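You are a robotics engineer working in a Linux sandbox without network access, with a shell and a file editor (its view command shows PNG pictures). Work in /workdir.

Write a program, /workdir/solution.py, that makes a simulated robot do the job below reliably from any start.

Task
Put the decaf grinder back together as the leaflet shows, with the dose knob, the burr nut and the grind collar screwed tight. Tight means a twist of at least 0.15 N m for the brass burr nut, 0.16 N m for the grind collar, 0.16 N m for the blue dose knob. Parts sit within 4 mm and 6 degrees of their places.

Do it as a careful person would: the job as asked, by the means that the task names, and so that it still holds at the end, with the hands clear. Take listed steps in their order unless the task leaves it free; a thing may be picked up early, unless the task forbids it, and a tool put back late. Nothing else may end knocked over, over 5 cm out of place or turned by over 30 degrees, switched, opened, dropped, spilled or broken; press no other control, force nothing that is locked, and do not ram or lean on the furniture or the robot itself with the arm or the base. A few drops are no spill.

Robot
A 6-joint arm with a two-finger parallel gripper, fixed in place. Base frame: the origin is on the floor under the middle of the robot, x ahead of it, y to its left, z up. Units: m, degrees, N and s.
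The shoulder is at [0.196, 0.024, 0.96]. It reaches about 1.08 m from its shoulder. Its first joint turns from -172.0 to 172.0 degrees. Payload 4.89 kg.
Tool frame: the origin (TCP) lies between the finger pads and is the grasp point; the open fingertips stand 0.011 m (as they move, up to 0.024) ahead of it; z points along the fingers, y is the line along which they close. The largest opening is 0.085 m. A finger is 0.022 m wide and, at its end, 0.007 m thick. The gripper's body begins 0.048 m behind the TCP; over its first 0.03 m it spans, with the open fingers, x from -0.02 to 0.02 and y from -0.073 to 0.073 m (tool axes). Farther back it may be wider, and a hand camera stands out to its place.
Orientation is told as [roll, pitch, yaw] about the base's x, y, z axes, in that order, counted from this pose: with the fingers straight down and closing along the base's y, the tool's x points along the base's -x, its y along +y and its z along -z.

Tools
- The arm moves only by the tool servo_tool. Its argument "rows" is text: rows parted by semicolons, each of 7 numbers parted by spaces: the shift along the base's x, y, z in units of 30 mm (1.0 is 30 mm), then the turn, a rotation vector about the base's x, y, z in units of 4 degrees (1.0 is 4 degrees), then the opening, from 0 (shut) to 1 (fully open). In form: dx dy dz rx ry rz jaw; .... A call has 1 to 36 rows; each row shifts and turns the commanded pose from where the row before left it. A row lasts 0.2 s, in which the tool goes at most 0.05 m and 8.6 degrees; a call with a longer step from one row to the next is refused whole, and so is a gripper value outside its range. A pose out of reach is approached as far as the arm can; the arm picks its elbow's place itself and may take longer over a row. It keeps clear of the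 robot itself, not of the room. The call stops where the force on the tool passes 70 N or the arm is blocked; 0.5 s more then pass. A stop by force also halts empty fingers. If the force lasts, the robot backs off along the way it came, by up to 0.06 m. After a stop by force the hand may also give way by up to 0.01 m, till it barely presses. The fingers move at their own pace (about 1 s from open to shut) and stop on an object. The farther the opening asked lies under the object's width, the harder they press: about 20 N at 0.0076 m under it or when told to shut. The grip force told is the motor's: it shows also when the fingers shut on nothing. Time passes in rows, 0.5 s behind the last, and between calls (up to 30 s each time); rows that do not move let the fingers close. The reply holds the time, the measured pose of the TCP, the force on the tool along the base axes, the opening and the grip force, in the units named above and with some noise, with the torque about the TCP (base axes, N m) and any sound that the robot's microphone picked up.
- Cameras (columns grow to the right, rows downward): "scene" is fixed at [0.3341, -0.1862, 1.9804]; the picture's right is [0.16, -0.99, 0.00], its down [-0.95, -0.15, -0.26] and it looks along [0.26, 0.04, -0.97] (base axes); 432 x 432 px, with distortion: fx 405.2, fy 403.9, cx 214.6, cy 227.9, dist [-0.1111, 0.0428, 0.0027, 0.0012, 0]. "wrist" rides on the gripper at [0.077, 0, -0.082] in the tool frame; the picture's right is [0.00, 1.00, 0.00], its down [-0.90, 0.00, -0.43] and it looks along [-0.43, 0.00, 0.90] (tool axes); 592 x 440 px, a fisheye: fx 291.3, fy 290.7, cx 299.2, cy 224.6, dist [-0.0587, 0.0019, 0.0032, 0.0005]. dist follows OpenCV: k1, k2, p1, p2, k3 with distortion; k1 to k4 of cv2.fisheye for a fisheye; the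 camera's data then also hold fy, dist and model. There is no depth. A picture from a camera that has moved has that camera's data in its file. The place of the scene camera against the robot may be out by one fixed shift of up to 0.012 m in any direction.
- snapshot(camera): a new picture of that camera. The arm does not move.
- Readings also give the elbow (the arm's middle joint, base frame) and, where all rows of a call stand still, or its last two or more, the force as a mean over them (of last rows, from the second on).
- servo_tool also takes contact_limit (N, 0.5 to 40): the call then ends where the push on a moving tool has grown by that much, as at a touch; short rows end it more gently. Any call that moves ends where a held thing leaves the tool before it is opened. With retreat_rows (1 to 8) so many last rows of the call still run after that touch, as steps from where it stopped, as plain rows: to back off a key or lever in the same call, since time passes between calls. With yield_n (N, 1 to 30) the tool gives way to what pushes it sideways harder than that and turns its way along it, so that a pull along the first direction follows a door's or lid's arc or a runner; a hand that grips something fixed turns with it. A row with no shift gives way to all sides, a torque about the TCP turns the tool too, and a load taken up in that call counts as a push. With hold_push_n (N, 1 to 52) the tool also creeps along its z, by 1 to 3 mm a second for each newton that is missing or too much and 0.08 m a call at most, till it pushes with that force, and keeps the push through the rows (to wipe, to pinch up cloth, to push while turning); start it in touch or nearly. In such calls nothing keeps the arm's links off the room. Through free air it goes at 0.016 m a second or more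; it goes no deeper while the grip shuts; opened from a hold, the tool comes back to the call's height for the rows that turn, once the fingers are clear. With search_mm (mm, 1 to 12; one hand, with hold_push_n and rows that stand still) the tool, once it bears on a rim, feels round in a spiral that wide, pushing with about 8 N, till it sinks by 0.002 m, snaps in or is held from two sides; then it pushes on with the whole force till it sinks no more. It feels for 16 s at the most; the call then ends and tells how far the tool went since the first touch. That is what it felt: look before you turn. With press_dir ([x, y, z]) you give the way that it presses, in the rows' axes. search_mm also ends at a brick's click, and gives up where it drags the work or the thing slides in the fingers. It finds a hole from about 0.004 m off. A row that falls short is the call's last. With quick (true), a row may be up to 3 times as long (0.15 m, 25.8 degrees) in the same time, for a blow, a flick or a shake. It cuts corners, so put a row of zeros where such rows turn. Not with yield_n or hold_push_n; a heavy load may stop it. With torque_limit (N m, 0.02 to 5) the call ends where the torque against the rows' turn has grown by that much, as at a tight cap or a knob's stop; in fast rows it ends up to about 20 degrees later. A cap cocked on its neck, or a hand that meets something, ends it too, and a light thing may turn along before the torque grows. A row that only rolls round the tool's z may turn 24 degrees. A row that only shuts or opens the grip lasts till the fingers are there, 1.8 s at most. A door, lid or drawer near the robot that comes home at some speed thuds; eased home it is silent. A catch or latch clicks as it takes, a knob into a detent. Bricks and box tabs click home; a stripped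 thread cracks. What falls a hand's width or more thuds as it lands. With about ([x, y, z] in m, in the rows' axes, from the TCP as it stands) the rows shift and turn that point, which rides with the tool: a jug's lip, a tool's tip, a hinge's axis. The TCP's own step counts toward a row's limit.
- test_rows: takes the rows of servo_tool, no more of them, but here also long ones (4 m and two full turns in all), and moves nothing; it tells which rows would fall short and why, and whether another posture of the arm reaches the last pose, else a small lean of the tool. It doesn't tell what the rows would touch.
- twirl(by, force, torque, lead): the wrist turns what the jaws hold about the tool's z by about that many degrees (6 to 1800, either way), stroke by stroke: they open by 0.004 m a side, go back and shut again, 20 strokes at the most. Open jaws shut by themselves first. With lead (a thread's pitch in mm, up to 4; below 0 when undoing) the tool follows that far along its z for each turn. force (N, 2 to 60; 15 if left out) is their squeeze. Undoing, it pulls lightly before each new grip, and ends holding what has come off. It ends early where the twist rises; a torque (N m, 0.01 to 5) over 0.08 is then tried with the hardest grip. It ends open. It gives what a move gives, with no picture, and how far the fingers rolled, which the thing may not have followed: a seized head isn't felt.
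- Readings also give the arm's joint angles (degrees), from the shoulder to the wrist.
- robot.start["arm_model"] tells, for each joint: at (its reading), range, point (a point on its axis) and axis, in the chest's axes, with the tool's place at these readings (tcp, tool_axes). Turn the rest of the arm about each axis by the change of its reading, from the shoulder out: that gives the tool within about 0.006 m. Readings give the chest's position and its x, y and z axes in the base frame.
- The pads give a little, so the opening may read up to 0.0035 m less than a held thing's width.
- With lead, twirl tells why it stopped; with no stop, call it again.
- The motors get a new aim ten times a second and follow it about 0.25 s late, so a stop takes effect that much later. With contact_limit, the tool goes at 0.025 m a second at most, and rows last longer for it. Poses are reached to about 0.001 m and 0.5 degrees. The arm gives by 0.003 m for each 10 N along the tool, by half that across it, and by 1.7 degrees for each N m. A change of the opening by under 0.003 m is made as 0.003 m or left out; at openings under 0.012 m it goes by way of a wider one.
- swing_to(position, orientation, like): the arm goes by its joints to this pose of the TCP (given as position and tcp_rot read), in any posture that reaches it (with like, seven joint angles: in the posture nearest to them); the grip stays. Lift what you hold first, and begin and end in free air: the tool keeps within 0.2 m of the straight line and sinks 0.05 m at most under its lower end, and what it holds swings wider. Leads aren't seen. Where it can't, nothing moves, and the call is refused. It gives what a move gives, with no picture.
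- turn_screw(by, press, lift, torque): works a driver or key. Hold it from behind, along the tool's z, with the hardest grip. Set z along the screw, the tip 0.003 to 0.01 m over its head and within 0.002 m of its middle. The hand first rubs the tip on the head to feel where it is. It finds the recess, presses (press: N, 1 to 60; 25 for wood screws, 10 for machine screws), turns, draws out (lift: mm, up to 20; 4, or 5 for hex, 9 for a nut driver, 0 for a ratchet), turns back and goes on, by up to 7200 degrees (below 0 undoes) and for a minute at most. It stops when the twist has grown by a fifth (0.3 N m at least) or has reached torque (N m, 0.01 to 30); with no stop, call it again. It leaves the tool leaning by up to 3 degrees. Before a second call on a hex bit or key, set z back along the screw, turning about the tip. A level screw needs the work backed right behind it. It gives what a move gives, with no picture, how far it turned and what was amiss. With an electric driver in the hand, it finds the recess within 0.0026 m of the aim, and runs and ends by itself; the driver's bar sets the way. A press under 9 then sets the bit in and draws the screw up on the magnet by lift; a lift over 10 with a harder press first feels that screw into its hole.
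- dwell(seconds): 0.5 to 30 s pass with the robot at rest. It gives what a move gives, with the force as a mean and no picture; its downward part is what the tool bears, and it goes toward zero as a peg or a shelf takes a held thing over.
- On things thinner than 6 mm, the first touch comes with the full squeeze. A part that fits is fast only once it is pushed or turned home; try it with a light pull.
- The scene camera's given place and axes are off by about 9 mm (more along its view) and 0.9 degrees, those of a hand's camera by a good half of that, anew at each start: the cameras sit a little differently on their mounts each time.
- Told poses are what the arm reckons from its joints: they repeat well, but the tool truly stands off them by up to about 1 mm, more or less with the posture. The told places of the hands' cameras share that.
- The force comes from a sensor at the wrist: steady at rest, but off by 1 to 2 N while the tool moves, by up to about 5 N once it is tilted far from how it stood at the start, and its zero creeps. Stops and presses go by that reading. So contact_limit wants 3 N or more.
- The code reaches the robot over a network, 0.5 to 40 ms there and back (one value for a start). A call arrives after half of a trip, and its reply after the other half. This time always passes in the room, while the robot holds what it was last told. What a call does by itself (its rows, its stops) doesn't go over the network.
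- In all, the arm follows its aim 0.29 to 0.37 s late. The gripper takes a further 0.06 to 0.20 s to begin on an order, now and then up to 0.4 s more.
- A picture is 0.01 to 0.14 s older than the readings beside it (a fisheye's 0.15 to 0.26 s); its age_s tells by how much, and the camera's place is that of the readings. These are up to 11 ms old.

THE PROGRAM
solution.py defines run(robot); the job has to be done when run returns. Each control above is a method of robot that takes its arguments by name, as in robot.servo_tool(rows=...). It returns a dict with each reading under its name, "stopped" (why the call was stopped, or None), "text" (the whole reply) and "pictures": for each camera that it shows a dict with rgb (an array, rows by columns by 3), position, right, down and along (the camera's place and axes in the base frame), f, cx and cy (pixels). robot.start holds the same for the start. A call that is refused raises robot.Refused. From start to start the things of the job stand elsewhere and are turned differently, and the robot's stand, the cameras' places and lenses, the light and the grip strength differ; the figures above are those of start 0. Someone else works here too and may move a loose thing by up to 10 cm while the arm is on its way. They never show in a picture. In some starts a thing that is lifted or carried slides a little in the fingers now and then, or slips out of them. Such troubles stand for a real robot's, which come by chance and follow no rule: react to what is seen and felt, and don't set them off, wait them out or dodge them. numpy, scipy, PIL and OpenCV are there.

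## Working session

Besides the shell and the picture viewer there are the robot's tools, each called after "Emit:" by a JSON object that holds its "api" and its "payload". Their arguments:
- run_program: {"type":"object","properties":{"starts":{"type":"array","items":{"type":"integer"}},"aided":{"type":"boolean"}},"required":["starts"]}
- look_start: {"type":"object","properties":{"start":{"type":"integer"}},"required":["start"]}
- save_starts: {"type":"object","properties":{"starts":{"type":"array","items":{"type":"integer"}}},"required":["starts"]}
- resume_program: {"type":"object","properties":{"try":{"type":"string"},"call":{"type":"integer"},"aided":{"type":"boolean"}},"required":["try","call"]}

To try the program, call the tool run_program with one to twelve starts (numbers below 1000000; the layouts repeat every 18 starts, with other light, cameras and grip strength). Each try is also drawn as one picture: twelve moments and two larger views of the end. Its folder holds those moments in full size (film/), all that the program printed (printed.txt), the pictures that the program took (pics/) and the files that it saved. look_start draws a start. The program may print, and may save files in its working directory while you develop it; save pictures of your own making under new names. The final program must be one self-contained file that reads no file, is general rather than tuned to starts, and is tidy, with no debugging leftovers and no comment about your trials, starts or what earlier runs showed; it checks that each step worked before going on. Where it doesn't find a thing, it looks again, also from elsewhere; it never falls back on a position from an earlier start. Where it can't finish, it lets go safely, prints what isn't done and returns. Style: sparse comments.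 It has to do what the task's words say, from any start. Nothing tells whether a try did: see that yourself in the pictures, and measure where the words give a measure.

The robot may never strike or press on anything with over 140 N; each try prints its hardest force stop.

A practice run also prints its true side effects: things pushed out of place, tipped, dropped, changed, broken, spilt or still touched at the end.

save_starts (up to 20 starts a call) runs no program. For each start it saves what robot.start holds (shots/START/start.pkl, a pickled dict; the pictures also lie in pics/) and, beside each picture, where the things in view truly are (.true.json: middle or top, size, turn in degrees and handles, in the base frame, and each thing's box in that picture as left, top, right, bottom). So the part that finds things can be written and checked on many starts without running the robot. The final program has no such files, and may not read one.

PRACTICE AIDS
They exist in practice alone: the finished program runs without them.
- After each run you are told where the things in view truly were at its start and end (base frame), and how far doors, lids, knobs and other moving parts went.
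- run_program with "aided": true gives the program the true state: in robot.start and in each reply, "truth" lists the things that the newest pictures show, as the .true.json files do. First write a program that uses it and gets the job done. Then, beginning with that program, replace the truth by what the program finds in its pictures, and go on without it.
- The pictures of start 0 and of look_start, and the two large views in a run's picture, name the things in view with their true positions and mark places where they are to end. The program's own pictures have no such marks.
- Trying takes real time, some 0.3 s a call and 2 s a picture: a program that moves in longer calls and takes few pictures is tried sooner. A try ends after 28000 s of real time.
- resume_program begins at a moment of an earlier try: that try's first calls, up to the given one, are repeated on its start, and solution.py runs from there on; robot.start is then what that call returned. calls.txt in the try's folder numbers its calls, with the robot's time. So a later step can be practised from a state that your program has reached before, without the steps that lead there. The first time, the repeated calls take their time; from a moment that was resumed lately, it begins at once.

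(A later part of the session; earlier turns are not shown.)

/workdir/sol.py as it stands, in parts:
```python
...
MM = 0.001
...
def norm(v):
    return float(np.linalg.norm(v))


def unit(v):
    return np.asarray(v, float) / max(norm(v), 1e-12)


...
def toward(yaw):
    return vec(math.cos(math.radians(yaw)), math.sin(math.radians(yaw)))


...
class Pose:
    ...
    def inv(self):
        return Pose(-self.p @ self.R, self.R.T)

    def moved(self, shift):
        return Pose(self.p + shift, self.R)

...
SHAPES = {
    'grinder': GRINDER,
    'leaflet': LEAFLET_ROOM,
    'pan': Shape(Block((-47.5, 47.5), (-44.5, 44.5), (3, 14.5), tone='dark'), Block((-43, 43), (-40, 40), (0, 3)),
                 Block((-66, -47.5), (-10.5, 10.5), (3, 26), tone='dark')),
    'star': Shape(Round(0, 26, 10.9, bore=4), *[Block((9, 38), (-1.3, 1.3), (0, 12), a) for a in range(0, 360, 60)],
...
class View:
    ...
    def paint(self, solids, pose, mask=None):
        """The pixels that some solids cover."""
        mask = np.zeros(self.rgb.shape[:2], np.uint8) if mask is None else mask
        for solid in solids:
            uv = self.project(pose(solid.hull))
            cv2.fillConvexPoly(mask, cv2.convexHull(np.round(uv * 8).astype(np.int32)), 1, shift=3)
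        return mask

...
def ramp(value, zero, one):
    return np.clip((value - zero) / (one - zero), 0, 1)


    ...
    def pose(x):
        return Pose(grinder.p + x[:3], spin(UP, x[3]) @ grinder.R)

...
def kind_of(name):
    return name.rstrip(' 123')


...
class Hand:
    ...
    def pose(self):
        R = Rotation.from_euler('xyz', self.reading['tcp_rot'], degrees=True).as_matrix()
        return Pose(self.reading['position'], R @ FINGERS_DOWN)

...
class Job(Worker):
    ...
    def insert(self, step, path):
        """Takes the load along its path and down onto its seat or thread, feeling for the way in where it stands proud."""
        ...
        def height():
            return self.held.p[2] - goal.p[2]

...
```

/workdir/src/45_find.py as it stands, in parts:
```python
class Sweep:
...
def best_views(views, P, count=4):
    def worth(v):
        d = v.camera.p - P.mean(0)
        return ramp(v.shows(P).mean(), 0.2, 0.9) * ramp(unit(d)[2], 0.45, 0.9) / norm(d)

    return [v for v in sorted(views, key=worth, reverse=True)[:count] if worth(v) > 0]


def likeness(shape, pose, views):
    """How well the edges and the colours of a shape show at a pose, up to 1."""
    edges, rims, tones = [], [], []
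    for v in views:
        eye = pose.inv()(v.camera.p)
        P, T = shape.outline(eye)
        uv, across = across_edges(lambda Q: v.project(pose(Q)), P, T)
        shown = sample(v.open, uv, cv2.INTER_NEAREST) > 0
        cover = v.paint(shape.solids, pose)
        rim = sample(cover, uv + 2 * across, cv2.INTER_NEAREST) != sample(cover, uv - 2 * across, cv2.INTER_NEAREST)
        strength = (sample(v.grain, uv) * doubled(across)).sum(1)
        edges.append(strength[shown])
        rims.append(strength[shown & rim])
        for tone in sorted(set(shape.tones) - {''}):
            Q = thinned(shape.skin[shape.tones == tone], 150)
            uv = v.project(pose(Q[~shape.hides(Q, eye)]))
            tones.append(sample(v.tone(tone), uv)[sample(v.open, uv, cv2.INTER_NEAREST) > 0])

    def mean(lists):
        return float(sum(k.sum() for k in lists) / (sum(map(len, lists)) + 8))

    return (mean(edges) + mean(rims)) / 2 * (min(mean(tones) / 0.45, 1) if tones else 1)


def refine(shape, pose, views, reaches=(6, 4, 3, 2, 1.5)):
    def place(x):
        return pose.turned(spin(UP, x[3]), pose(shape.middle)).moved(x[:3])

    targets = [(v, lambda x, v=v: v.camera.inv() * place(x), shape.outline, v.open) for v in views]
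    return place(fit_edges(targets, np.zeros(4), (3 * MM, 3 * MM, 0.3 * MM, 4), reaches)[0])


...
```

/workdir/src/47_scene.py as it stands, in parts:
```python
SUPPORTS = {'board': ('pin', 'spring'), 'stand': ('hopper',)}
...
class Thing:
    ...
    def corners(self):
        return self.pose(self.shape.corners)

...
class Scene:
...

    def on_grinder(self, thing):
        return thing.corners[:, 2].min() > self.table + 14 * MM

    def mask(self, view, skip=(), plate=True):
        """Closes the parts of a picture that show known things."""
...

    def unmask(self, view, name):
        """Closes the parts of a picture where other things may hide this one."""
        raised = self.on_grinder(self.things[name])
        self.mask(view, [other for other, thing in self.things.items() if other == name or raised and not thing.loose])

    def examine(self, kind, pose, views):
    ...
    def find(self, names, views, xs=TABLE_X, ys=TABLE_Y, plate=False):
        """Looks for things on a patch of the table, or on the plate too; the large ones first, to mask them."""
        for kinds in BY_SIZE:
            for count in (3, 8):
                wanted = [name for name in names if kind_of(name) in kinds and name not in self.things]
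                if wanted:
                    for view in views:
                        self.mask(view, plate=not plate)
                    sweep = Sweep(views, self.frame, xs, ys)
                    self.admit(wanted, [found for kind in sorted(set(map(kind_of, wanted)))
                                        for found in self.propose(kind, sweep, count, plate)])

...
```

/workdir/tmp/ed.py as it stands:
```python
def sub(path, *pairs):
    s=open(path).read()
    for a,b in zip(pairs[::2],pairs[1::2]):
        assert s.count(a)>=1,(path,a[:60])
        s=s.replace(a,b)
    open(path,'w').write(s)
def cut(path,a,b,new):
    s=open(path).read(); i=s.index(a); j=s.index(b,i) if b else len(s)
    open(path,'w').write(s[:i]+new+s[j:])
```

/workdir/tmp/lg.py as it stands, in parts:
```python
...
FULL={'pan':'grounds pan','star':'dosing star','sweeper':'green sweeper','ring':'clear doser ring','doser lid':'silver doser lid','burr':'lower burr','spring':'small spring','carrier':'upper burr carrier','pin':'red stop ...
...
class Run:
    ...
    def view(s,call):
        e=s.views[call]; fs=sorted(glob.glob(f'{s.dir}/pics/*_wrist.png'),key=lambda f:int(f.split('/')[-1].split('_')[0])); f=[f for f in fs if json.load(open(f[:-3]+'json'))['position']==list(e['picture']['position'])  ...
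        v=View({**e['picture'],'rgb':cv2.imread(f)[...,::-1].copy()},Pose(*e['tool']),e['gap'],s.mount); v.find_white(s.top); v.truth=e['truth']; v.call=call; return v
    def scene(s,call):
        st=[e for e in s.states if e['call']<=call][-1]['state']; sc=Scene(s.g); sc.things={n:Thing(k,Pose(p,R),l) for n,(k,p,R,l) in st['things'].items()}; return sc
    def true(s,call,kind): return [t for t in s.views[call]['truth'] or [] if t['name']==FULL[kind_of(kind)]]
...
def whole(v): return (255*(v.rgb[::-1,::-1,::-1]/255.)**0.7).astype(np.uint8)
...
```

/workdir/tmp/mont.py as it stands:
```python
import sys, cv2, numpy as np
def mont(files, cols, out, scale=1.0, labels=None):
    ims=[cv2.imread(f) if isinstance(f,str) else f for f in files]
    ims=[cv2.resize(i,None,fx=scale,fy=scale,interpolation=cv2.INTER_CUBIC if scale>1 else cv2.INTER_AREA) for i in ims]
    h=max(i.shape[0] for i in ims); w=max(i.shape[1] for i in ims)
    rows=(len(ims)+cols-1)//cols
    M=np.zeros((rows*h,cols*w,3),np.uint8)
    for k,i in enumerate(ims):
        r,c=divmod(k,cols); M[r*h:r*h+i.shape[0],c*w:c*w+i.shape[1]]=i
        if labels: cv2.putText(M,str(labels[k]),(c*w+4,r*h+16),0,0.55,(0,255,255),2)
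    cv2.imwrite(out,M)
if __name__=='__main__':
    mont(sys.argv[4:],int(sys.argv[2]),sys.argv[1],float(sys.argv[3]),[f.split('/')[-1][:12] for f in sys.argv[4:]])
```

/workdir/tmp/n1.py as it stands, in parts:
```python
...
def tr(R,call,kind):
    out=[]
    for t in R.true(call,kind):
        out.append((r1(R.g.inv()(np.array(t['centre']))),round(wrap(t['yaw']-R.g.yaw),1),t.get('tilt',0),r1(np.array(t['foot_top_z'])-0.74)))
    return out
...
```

```bash
cd /workdir && cat > tmp/slips.py <<'E'
import sys; sys.path.insert(0,'tmp')
from n1 import *
tot=0
for d in sorted(sum([glob.glob(f'runs/{n}_start*') for n in sys.argv[1:]],[])):
    R=Run(d); last=None
    for i,e in enumerate(R.L):
        if e['what']=='note' and e['words'][0]=='gripped': last=e; tot+=1
        if e['what']=='call' and 'left the tool' in (e['reading']['stopped'] or ''):
            name=last['words'][1]; r=e['reading']; g=R.g.inv()
            tool=g*Pose(*last['values']['tool'])
            nxt=[k for k in R.L[i:] if k['what']=='view' and [t for t in k['truth'] or [] if t['name']==FULL[kind_of(name)]]][:1]
            print(d[5:],name,'call',e['call'],f"dt {r['time_s']-last['time']:.1f}",'from',np.round(tool.p*1000).astype(int),'at',np.round(g(r['position'])*1000).astype(int),'->',tr(R,nxt[0]['call'],name) if nxt else None, [x[:60] for x in e['extra']])
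print('picks',tot)
E
python3 tmp/slips.py 010; python3 tmp/lg.py 010_start10 303 356 | cut -c1-200 | grep -v stray
```

```text
010_start0 pin call 296 dt 2.5 from [-244  183   55] at [-166  166  107] -> [([-113.6, 186.8, 7.3], -88.9, 90, [-2.0, 17.0])] []
010_start0 hopper lid call 362 dt 1.6 from [ 104 -345   38] at [  77 -318   57] -> [([102.3, -344.9, 15.3], -113.9, 0, [0.0, 29.0])] []
010_start12 knob call 90 dt 4.4 from [-161  375   27] at [-161  100  145] -> [([-170.7, 122.7, 28.8], 78.1, 0, [22.0, 35.0])] []
010_start3 star call 56 dt 1.8 from [-124 -160   39] at [-124 -160  158] -> [([-123.8, -165.1, 13.8], -83.0, 0, [0.0, 26.0])] []
010_start6 pan call 35 dt 2.0 from [-214 -413   35] at [-208 -414  122] -> [([-213.8, -383.0, 13.6], 13.7, 0, [0.0, 26.0])] []
010_start8 star call 51 dt 2.0 from [-116 -153   39] at [-116 -154  160] -> [([-109.2, -149.5, 13.7], 14.9, 0, [0.0, 26.0])] []
010_start8 star call 67 dt 1.6 from [-109 -150   39] at [-109 -150  134] -> [([-113.2, -148.5, 13.7], 9.9, 0, [0.0, 26.0])] []
010_start8 ring call 144 dt 4.8 from [ -11 -264   67] at [-152  -88  167] -> [([-133.2, -135.5, 31.7], -89.1, 0, [0.0, 62.0])] []
010_start8 nut call 226 dt 2.9 from [-59 261  28] at [-38 198 135] -> [([-72.8, 219.4, 7.7], -10.1, 0, [0.0, 13.0])] []
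picks 73
     ('sight', 'hopper') {'score': 0.71, 'pose': [144.7, -143.1, 13.4], 'old': [145.4, -142.3, 13.2]}
304 928.9 servo 22 {} [151, -26, 152] [0, 15, 60] [0.8, -0.3, 0.0] [0.04, 0.13, -0.02] 17.5  
     ('sight', 'hopper') {'score': 0.74, 'pose': [144.1, -142.9, 13.4], 'old': [144.7, -143.1, 13.4]}
306 933.3 servo 18 {'contact_limit': 5} [141, -46, 73] [0, 15, 60] [1.6, 0.3, -0.1] [-0.06, 0.25, -0.05] 17.5  
307 934.5 servo 1 {} [141, -46, 73] [0, 15, 60] [1.8, 0.1, 0.0] [0.04, 0.29, -0.05] 5.6  
308 935.7 servo 1 {} [141, -45, 74] [0, 15, 60] [1.5, -0.1, 0.2] [0.03, 0.23, -0.06] 16.8  
309 937.5 servo 6 {} [147, -34, 122] [0, 15, 60] [1.2, 0.0, -0.2] [0.0, 0.19, -0.05] 16.8  
310 942.2 servo 20 {} [167, -106, 210] [0, 0, -15] [1.0, 0.2, 0.6] [-0.04, 0.19, 0.01] 16.8  
     ('sight', 'hopper') {'score': 0.73, 'pose': [150.5, -143.5, 13.4], 'old': [144.1, -142.9, 13.4]}
312 947.7 servo 22 {} [150, -27, 151] [0, 15, 63] [1.2, 0.0, -0.7] [-0.03, 0.22, -0.03] 16.8  
     ('sight', 'hopper') {'score': 0.75, 'pose': [149.8, -143.1, 13.5], 'old': [150.5, -143.5, 13.4]}
314 948.9 servo 2 {} [151, -26, 152] [0, 15, 63] [0.6, 0.1, -0.7] [-0.04, 0.11, -0.03] 16.8  
315 953.1 servo 18 {'contact_limit': 5} [140, -45, 73] [0, 15, 63] [0.7, -0.2, 1.0] [0.06, 0.11, -0.03] 16.8  
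316 954.3 servo 1 {} [140, -44, 73] [0, 15, 63] [1.1, 0.4, 0.2] [0.0, 0.22, -0.03] 5.6  
317 955.5 servo 1 {} [140, -44, 73] [0, 15, 63] [1.3, -0.4, 0.3] [0.07, 0.2, -0.05] 16.8  
318 957.3 servo 6 {} [146, -33, 121] [0, 15, 63] [0.8, -0.3, -0.9] [0.0, 0.15, -0.05] 16.8  
319 962.0 servo 20 {} [165, -103, 211] [0, 0, -16] [0.4, 0.3, 0.8] [-0.05, 0.09, 0.02] 16.8  
     ('sight', 'hopper') {'score': 0.72, 'pose': [154.2, -143.0, 13.3], 'old': [149.8, -143.1, 13.5]}
321 967.9 servo 23 {} [148, -25, 152] [0, 15, 66] [1.5, 0.0, 0.2] [0.01, 0.21, -0.05] 16.8  
     ('sight', 'hopper') {'score': 0.75, 'pose': [153.7, -143.1, 13.4], 'old': [154.2, -143.0, 13.3]}
323 969.1 servo 2 {} [149, -26, 152] [0, 15, 66] [1.4, 0.2, -0.2] [-0.03, 0.22, -0.05] 16.8  
324 973.3 servo 18 {'contact_limit': 5} [141, -45, 73] [0, 15, 66] [1.0, -0.1, 0.1] [0.01, 0.16, -0.04] 16.8  
325 974.7 servo 1 {} [141, -45, 73] [0, 15, 66] [1.0, -0.1, 0.6] [0.06, 0.17, -0.04] 5.6  
326 975.7 servo 1 {} [141, -45, 74] [0, 15, 66] [1.4, -0.5, -0.1] [0.08, 0.21, -0.05] 16.8  
327 977.5 servo 6 {} [146, -33, 121] [0, 15, 66] [1.2, 0.1, -0.5] [-0.03, 0.19, -0.03] 16.8  
328 982.5 servo 21 {} [168, -102, 209] [0, 0, -15] [1.3, 0.3, 0.3] [-0.06, 0.22, 0.01] 16.8  
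     ('sight', 'hopper') {'score': 0.72, 'pose': [159.9, -142.9, 13.4], 'old': [153.7, -143.1, 13.4]}
330 988.3 servo 23 {} [147, -27, 152] [0, 15, 69] [1.2, -0.8, 0.3] [0.11, 0.19, -0.05] 16.8  
     ('sight', 'hopper') {'score': 0.75, 'pose': [159.6, -142.8, 13.4], 'old': [159.9, -142.9, 13.4]}
332 989.5 servo 2 {} [148, -25, 152] [0, 15, 69] [1.5, -0.9, 0.1] [0.13, 0.2, -0.06] 16.8  
333 990.5 servo 2 {} [148, -26, 152] [0, 15, 69] [1.4, 0.1, 0.1] [-0.01, 0.2, -0.05] 16.8  
334 994.7 servo 18 {'contact_limit': 5} [141, -45, 73] [0, 15, 69] [1.0, 0.4, 0.1] [-0.05, 0.18, -0.02] 16.8  
335 996.1 servo 1 {} [141, -45, 73] [0, 14, 69] [0.5, 0.5, -0.3] [-0.05, 0.15, -0.01] 5.6  
336 997.1 servo 1 {} [141, -45, 73] [0, 15, 69] [1.2, 0.0, -0.7] [-0.05, 0.2, -0.04] 16.8  
337 998.9 servo 6 {} [146, -33, 121] [0, 15, 69] [0.9, -0.2, -0.4] [0.01, 0.11, -0.03] 16.8  
338 1003.9 servo 21 {} [165, -100, 211] [0, 0, -15] [1.1, 0.1, 0.9] [-0.02, 0.19, 0.0] 16.8  
     ('sight', 'hopper') {'score': 0.72, 'pose': [163.4, -143.1, 13.4], 'old': [159.6, -142.8, 13.4]}
340 1009.3 servo 21 {} [145, -27, 151] [0, 15, 71] [0.8, 0.2, 0.4] [-0.03, 0.11, -0.02] 16.8  
     ('sight', 'hopper') {'score': 0.77, 'pose': [163.0, -142.8, 13.4], 'old': [163.4, -143.1, 13.4]}
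342 1010.5 servo 2 {} [147, -27, 151] [0, 15, 71] [0.9, 0.2, -0.1] [-0.04, 0.15, -0.02] 16.8  
343 1014.5 servo 17 {'contact_limit': 5} [141, -47, 74] [0, 15, 71] [1.4, -0.5, -0.3] [0.05, 0.21, -0.04] 16.8  
344 1015.9 servo 1 {} [141, -46, 74] [0, 15, 71] [1.2, -0.5, 0.5] [0.13, 0.23, -0.05] 5.3  
345 1016.9 servo 1 {} [141, -46, 75] [0, 15, 71] [0.8, -0.6, -0.3] [0.06, 0.15, -0.04] 16.8  
346 1018.8 servo 6 {} [145, -34, 123] [0, 15, 71] [1.1, -0.1, -0.3] [-0.01, 0.16, -0.04] 16.8  
347 1023.7 servo 21 {} [167, -99, 210] [0, 0, -15] [0.7, 0.3, 0.0] [-0.05, 0.13, 0.01] 16.8  
     ('sight', 'hopper') {'score': 0.72, 'pose': [168.6, -142.4, 13.4], 'old': [163.0, -142.8, 13.4]}
349 1030.0 servo 26 {} [153, -2, 149] [0, 30, 74] [0.7, -0.3, -0.8] [-0.02, 0.11, -0.04] 16.8  
     ('sight', 'hopper') {'score': 0.77, 'pose': [168.6, -142.5, 13.1], 'old': [168.6, -142.4, 13.4]}
351 1031.2 servo 2 {} [152, -4, 149] [0, 30, 74] [0.5, -0.2, -0.6] [-0.02, 0.11, -0.03] 16.8  
352 1035.6 servo 19 {'contact_limit': 5} [141, -45, 73] [0, 30, 74] [1.7, -0.1, -0.6] [-0.03, 0.25, -0.11] 16.8  
353 1037.0 servo 1 {} [141, -45, 73] [0, 30, 75] [1.2, -0.2, -0.8] [0.02, 0.22, -0.07] 4.3  
     ('gripped', 'hopper') {'pose': [173.0, -142.7, 13.2], 'old': [169.0, -142.6, 13.1], 'tool': [141.2, -44.9, 72.8]}
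355 1045.1 servo 36 {} [-48, 19, 359] [4, -30, 56] [0.5, 0.0, 0.4] [-0.12, 0.2, 0.08] 4.3  
     ('hover', 'hopper') {'pose': [-0.5, -0.1, 251.5], 'old': [-0.5, -0.1, 252.0]}
```

```bash
cd /workdir && cat > tmp/n2.py <<'E'
import sys; sys.path.insert(0,'tmp')
from lg import *
ims=[];lab=[]
for n,c in (('010_start3',164),('010_start3',166),('010_start8',416),('010_start10',305),('010_start10',350),('010_start10',354)):
    R=Run(n); v=R.view(c); ims.append(whole(v)); lab.append(f'{n} {c} {v.white.round(2)}')
mont(ims,3,'tmp/a.png',1,lab)
E
python3 tmp/n2.py; for k in knob nut collar; do python3 tmp/n1.py $k 010_start0,010_start8,010_start10,010_start3 lowered,searched,twirled,seen | cut -c1-260; done
```

```text
== 010_start0
120 ('lowered', 'knob')  h -0.3 pose [-120.3, -0.5, 144.2] yaw -45.2 tilt 0.2 
121 ('twirled', 'knob')  rolled 1050.00 why  pose [-120.5, -0.5, 143.7] yaw 164.6 tilt 0.7 
122 ('twirled', 'knob')  rolled 890.00 why  pose [-120.1, -0.2, 140.0] yaw 174.4 tilt 0.7 
123 ('twirled', 'knob')  rolled 406.00 why the twist at the wrist rose to the torque asked for pose [-121.1, 0.7, 139.4] yaw -59.7 tilt 0.8 
126 ('seen', 'knob')  score 0.64 pose [-119.9, -0.1, 137.0] yaw -45.0 tilt 0.0 old [-120.0, 0.0, 137.0] yaw -45.0 tilt 0.0 [([-120.3, -0.2, 143.3], 126.1, 0, [137.0, 150.0])]
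== 010_start8
128 ('lowered', 'knob')  h -0.0 pose [-119.6, -0.1, 144.5] yaw -0.0 tilt 0.4 
129 ('twirled', 'knob')  rolled 1050.00 why  pose [-120.1, 0.5, 142.9] yaw -149.8 tilt 0.6 
130 ('twirled', 'knob')  rolled 900.00 why  pose [-119.7, 0.7, 141.1] yaw -149.2 tilt 0.9 
131 ('twirled', 'knob')  rolled 381.00 why the twist at the wrist rose to the torque asked for pose [-120.3, 0.4, 140.7] yaw 5.8 tilt 0.8 
134 ('seen', 'knob')  score 0.71 pose [-119.4, 0.3, 137.1] yaw -0.0 tilt 0.0 old [-120.0, 0.0, 137.0] yaw -0.0 tilt 0.0 [([-120.0, 0.5, 143.7], 154.9, 0, [137.0, 150.0])]
== 010_start10
93 ('lowered', 'knob')  h -0.3 pose [-119.6, -0.0, 144.2] yaw -15.1 tilt 0.3 
94 ('twirled', 'knob')  rolled 1050.00 why  pose [-120.3, 0.1, 141.6] yaw -165.3 tilt 0.8 
95 ('twirled', 'knob')  rolled 900.00 why  pose [-120.5, 0.1, 138.9] yaw -165.4 tilt 0.8 
96 ('twirled', 'knob')  rolled 204.00 why the twist at the wrist rose to the torque asked for pose [-120.0, -0.0, 138.1] yaw -23.4 tilt 0.5 
99 ('seen', 'knob')  score 0.71 pose [-120.0, 0.2, 137.1] yaw -15.0 tilt 0.0 old [-120.0, 0.0, 137.0] yaw -15.0 tilt 0.0 [([-120.6, 0.2, 143.4], -160.1, 0, [137.0, 150.0])]
== 010_start3
114 ('lowered', 'knob')  h -0.4 pose [-119.4, -0.4, 144.1] yaw -30.1 tilt 0.1 
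115 ('twirled', 'knob')  rolled 1050.00 why  pose [-118.9, -0.1, 141.0] yaw -179.3 tilt 0.5 
116 ('twirled', 'knob')  rolled 900.00 why  pose [-119.8, -0.3, 138.5] yaw -179.4 tilt 0.1 
117 ('twirled', 'knob')  rolled 201.00 why the twist at the wrist rose to the torque asked for pose [-120.2, 0.1, 138.0] yaw -45.1 tilt 0.5 
120 ('seen', 'knob')  score 0.71 pose [-119.6, -0.3, 137.1] yaw -30.0 tilt 0.0 old [-120.0, -0.0, 137.0] yaw -30.0 tilt 0.0 [([-119.8, -0.1, 143.8], -106.0, 0, [137.0, 150.0])]
== 010_start0
189 ('lowered', 'nut')  h -0.1 pose [0.0, -0.0, 203.4] yaw -29.9 tilt 0.2 
190 ('twirled', 'nut')  rolled 1060.00 why  pose [-0.3, 0.0, 201.2] yaw 169.8 tilt 0.2 
191 ('twirled', 'nut')  rolled 900.00 why  pose [-0.4, -0.0, 198.1] yaw 169.9 tilt 1.1 
192 ('twirled', 'nut')  rolled 384.00 why the twist at the wrist rose to the torque asked for pose [0.3, -0.2, 197.8] yaw -58.2 tilt 0.6 
195 ('seen', 'nut')  score 0.52 pose [0.1, 0.4, 196.0] yaw -30.0 tilt 0.0 old [0.0, 0.0, 196.0] yaw -30.0 tilt 0.0 [([-0.3, -0.0, 202.3], -79.9, 0, [196.0, 209.0])]
== 010_start8
249 ('lowered', 'nut')  h -0.0 pose [0.3, -0.0, 203.5] yaw -15.1 tilt 0.3 
250 ('twirled', 'nut')  rolled 1050.00 why  pose [-0.2, 0.1, 200.9] yaw -165.1 tilt 1.1 
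251 ('twirled', 'nut')  rolled 900.00 why  pose [-0.7, 0.1, 197.6] yaw -165.0 tilt 0.4 
252 ('twirled', 'nut')  rolled 201.00 why the twist at the wrist rose to the torque asked for pose [0.8, -0.3, 197.3] yaw -22.7 tilt 0.7 
255 ('seen', 'nut')  score 0.56 pose [0.6, 0.1, 196.0] yaw -15.0 tilt 0.0 old [0.0, 0.0, 196.0] yaw -15.0 tilt 0.0 [([-0.0, 0.3, 202.7], -35.1, 0, [196.0, 209.0])]
== 010_start10
167 ('lowered', 'nut')  h 0.2 pose [-0.2, -0.2, 203.7] yaw -30.1 tilt 0.1 
168 ('twirled', 'nut')  rolled 1050.00 why  pose [-1.3, -0.3, 201.3] yaw -180.0 tilt 0.4 
169 ('twirled', 'nut')  rolled 900.00 why  pose [-0.6, 0.2, 198.3] yaw -180.0 tilt 1.3 
170 ('twirled', 'nut')  rolled 204.00 why the twist at the wrist rose to the torque asked for pose [-0.3, -0.0, 197.6] yaw -33.7 tilt 1.3 
173 ('seen', 'nut')  score 0.53 pose [-0.5, -0.5, 196.1] yaw -30.0 tilt 0.0 old [0.0, 0.0, 196.0] yaw -30.0 tilt 0.0 [([-0.6, -0.1, 202.4], 148.9, 0, [196.0, 209.0])]
== 010_start3
== 010_start0
280 ('lowered', 'collar')  h -0.2 pose [0.2, -0.1, 184.4] yaw -30.3 tilt 0.1 
281 ('twirled', 'collar')  rolled 1040.00 why  pose [1.0, 0.4, 180.0] yaw -170.7 tilt 0.5 
282 ('twirled', 'collar')  rolled 29.00 why the twist at the wrist rose to the torque asked for pose [0.6, 0.5, 179.6] yaw 25.4 tilt 0.6 
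285 ('seen', 'collar')  score 0.67 pose [0.1, 0.4, 178.1] yaw -30.0 tilt 0.0 old [0.0, 0.0, 178.0] yaw -30.0 tilt 0.0 [([-0.3, -0.0, 207.3], -54.9, 0, [178.0, 236.0])]
== 010_start8
343 ('lowered', 'collar')  h -0.4 pose [-0.1, -0.1, 184.2] yaw -30.0 tilt 0.3 
344 ('twirled', 'collar')  rolled 1050.00 why  pose [0.2, 0.5, 178.5] yaw 179.8 tilt 0.4 
345 ('twirled', 'collar')  rolled 18.00 why the twist at the wrist rose to the torque asked for pose [-0.8, 0.0, 178.5] yaw -30.2 tilt 0.5 
348 ('seen', 'collar')  score 0.71 pose [0.2, 0.2, 178.2] yaw -30.0 tilt 0.0 old [0.0, 0.0, 178.0] yaw -30.0 tilt 0.0 [([-0.0, 0.3, 207.7], 158.9, 0, [178.0, 236.0])]
== 010_start10
275 ('lowered', 'collar')  h -0.6 pose [-0.3, -0.3, 184.0] yaw -30.0 tilt 0.4 
276 ('twirled', 'collar')  rolled 1050.00 why  pose [-0.9, 0.0, 178.6] yaw 179.8 tilt 0.6 
277 ('twirled', 'collar')  rolled 20.00 why the twist at the wrist rose to the torque asked for pose [-0.3, -0.6, 179.0] yaw -34.6 tilt 0.4 
280 ('seen', 'collar')  score 0.69 pose [-0.1, -0.2, 178.1] yaw -30.0 tilt 0.0 old [0.0, 0.0, 178.0] yaw -30.0 tilt 0.0 [([-0.6, -0.1, 207.4], -26.1, 0, [178.0, 236.0])]
== 010_start3
```

View /workdir/tmp/a.png

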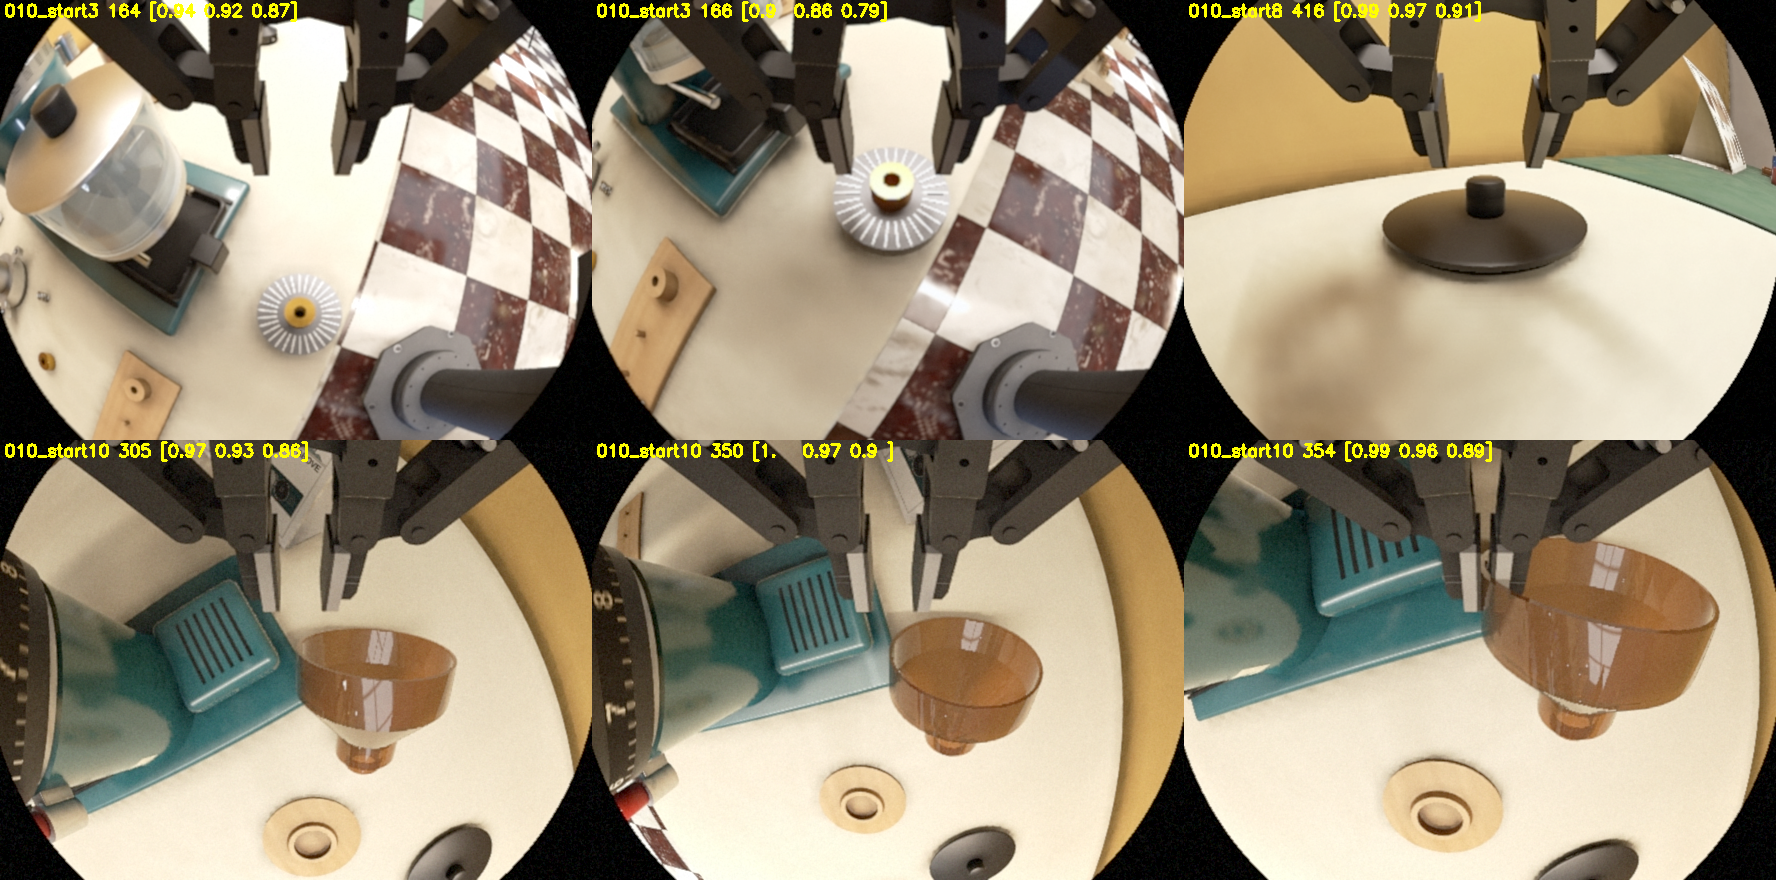

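```bash
cd /workdir && python3 - <<'E'
import sys; sys.path.insert(0,'tmp')
from ed import *
sub('src/45_find.py',
'''def likeness(shape, pose, views):
    """How well the edges and the colours of a shape show at a pose, up to 1."""''',
'''def likeness(shape, pose, views, trust=0.0):
    """How well the edges and the colours of a shape show at a pose, up to 1; trust is the share that edges alone earn."""''',
"(min(mean(tones) / 0.45, 1) if tones else 1)","(min(trust + mean(tones) / 0.45, 1) if tones else 1)",
"ramp(unit(d)[2], 0.45, 0.9) / norm(d)","(ramp(unit(d)[2], 0.45, 0.9) + 0.01) / norm(d)",
"    return [v for v in sorted(views, key=worth, reverse=True)[:count] if worth(v) > 0]",
"    ranked = sorted(views, key=worth, reverse=True)[:count]\n    return [v for v in ranked if worth(v) > 0.05 * worth(ranked[0])]")
sub('src/47_scene.py',
'''        """Closes the parts of a picture where other things may hide this one."""
        raised = self.on_grinder(self.things[name])
        self.mask(view, [other for other, thing in self.things.items() if other == name or raised and not thing.loose])
''',
'''        """Closes the parts of a picture where other things may hide this one."""
        heights = self.things[name].corners[:, 2]
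        self.mask(view, [name], above=heights.max() + 10 * MM if heights.min() > self.table + 14 * MM else 0)
''')
cut('src/47_scene.py','    def on_grinder','    def unmask','''    def mask(self, view, skip=(), above=0.0):
        """Closes the parts of a picture that show known things, as far as they rise above a height."""
        covered = np.zeros_like(view.free)
        for name, thing in self.things.items():
            if name not in skip and name != 'leaflet':
                solids = thing.shape.solids[name in SUPPORTS:]
                view.paint([k for k in solids if thing.pose(k.hull)[:, 2].max() > above], thing.pose, covered)
        view.open = view.free * (1 - cv2.dilate(covered, np.ones((3, 3), np.uint8)))

''')
sub('src/47_scene.py',"self.mask(view, plate=not plate)","self.mask(view, above=self.table + 20 * MM * plate)")
E
grep -n "on_grinder" src/*.py; python3 build.py dev/log.py; cat > tmp/n3.py <<'E'
import sys; sys.path.insert(0,'tmp')
from n1 import *
res=collections.defaultdict(list); rng=np.random.default_rng(0)
for n in sys.argv[1:]:
    R=Run(n); cnt=collections.Counter()
    for e in R.notes:
        w=e['words']
        if w[0] in('sight','seen') and kind_of(w[1])!='spring' and e['call'] in R.views:
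            cnt[w]+=1
            if cnt[w]>2: continue
            kind=kind_of(w[1]); v=R.view(e['call']); sc=R.scene(e['call']); pose=Pose(*e['values']['old']); sc.things[w[1]]=Thing(kind,pose)
            t=R.true(e['call'],kind)
            if not t or norm(np.array(t[0]['centre'])-sc.things[w[1]].centre)>0.02: continue
            sc.unmask(v,w[1]); sh=SHAPES[kind]; p=refine(sh,pose,[v])
            neg=[]
            if w[0]=='sight':
                for d in (0.015,0.03,0.06):
                    q=pose.moved(toward(rng.uniform(0,360))*d); q=refine(sh,q,[v])
                    if norm(q.p-p.p)>0.003: neg.append((likeness(sh,q,[v]),likeness(sh,q,[v],0.6),likeness(sh,q,[v],1)))
            res[w[0],kind].append((likeness(sh,p,[v]),likeness(sh,p,[v],0.6),likeness(sh,p,[v],1),*np.max(neg or [(0,0,0)],axis=0),norm(p.p-pose.p)*1000))
for k,r in sorted(res.items()):
    r=np.array(r); print(k,len(r),'min',r[:,:3].min(0).round(2),'med',np.median(r[:,:3],0).round(2),'neg max',r[:,3:6].max(0).round(2),'shift',r[:,6].max().round(1))
E
python3 tmp/n3.py 010_start0 010_start8 010_start10 010_start3 010_start12 010_start6 010_start9 010_start1; python3 - <<'E'
import sys; sys.path.insert(0,'tmp')
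from lg import *
c=collections.Counter()
for d in glob.glob('runs/010_*'):
    for e in Run(d).L:
        if e['what']=='call':
            for x in e['extra']: c[''.join(k for k in x[:110] if not k.isdigit())]+=1
            if e['reading']['stopped']: c['STOP '+''.join(k for k in e['reading']['stopped'][:110] if not k.isdigit())]+=1
for k,v in c.most_common(): print(v,k)
E
```

```text
('seen', 'burr') 3 min [0.85 0.85 0.85] med [0.86 0.86 0.86] neg max [0. 0. 0.] shift 0.4
('seen', 'carrier') 3 min [0.34 0.34 0.34] med [0.42 0.42 0.42] neg max [0. 0. 0.] shift 0.5
('seen', 'collar') 3 min [0.67 0.67 0.67] med [0.69 0.69 0.69] neg max [0. 0. 0.] shift 0.4
('seen', 'doser lid') 4 min [0.74 0.74 0.74] med [0.77 0.77 0.77] neg max [0. 0. 0.] shift 1.5
('seen', 'guard') 4 min [0. 0. 0.] med [0. 0. 0.] neg max [0. 0. 0.] shift 0.0
('seen', 'hopper') 3 min [0.59 0.59 0.59] med [0.6  0.69 0.69] neg max [0. 0. 0.] shift 0.7
('seen', 'hopper lid') 2 min [0.82 0.82 0.82] med [0.83 0.83 0.83] neg max [0. 0. 0.] shift 0.7
('seen', 'knob') 4 min [0.64 0.64 0.64] med [0.66 0.66 0.66] neg max [0. 0. 0.] shift 0.6
('seen', 'nut') 3 min [0.52 0.52 0.52] med [0.53 0.53 0.53] neg max [0. 0. 0.] shift 0.7
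('seen', 'pan') 11 min [0.36 0.51 0.51] med [0.56 0.56 0.56] neg max [0. 0. 0.] shift 3.5
('seen', 'pin') 5 min [0.46 0.46 0.46] med [0.55 0.63 0.63] neg max [0. 0. 0.] shift 1.9
('seen', 'ring') 4 min [0.56 0.56 0.56] med [0.64 0.64 0.64] neg max [0. 0. 0.] shift 1.5
('seen', 'star') 5 min [0.45 0.45 0.45] med [0.48 0.48 0.48] neg max [0. 0. 0.] shift 0.7
('seen', 'sweeper') 6 min [0.43 0.62 0.62] med [0.63 0.64 0.64] neg max [0. 0. 0.] shift 0.5
('sight', 'burr') 8 min [0.12 0.38 0.38] med [0.65 0.65 0.65] neg max [0.01 0.12 0.21] shift 0.6
('sight', 'carrier') 6 min [0.43 0.43 0.43] med [0.54 0.54 0.54] neg max [0.15 0.15 0.15] shift 1.7
('sight', 'collar') 6 min [0.71 0.71 0.71] med [0.74 0.74 0.74] neg max [0.24 0.24 0.24] shift 0.7
('sight', 'doser lid') 8 min [0.76 0.76 0.76] med [0.82 0.82 0.82] neg max [0.13 0.15 0.15] shift 1.5
('sight', 'guard') 6 min [0.79 0.79 0.79] med [0.84 0.84 0.84] neg max [0.17 0.17 0.17] shift 1.4
('sight', 'hopper') 6 min [0.67 0.7  0.7 ] med [0.72 0.73 0.73] neg max [0.23 0.23 0.23] shift 1.0
('sight', 'hopper lid') 6 min [0.7 0.7 0.7] med [0.87 0.87 0.87] neg max [0.23 0.23 0.23] shift 1.4
('sight', 'knob') 10 min [0.79 0.79 0.79] med [0.86 0.86 0.86] neg max [0.1  0.14 0.14] shift 0.6
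('sight', 'nut') 6 min [0.78 0.78 0.78] med [0.81 0.81 0.81] neg max [0.   0.06 0.1 ] shift 0.9
('sight', 'pan') 16 min [0.63 0.63 0.63] med [0.81 0.81 0.81] neg max [0.28 0.28 0.28] shift 1.6
('sight', 'pin') 6 min [0.64 0.64 0.64] med [0.8 0.8 0.8] neg max [0.06 0.2  0.26] shift 1.6
('sight', 'ring') 8 min [0.49 0.49 0.49] med [0.55 0.55 0.55] neg max [0.29 0.29 0.29] shift 0.8
('sight', 'star') 10 min [0.55 0.55 0.55] med [0.63 0.63 0.63] neg max [0.1 0.1 0.1] shift 0.8
('sight', 'sweeper') 10 min [0.78 0.78 0.78] med [0.82 0.82 0.82] neg max [0.29 0.3  0.3 ] shift 1.3
40 STOP stopped in row : the force on the tool changed by as much as was asked; the commanded pose now lies on the ro
27 fingers rolled: .
27 strokes: 
24 STOP stopped in row : the force on the tool changed by as much as was asked; the commanded pose now lies on the r
10 stopped: the twist at the wrist rose to the torque asked for
10 STOP the twist at the wrist rose to the torque asked for
9 STOP stopped in row : the held thing left the tool; the commanded pose is now the measured one
2 the tool went since the first touch: [-., -., -.]
2 the tool went since the first touch: [., ., -.]
```

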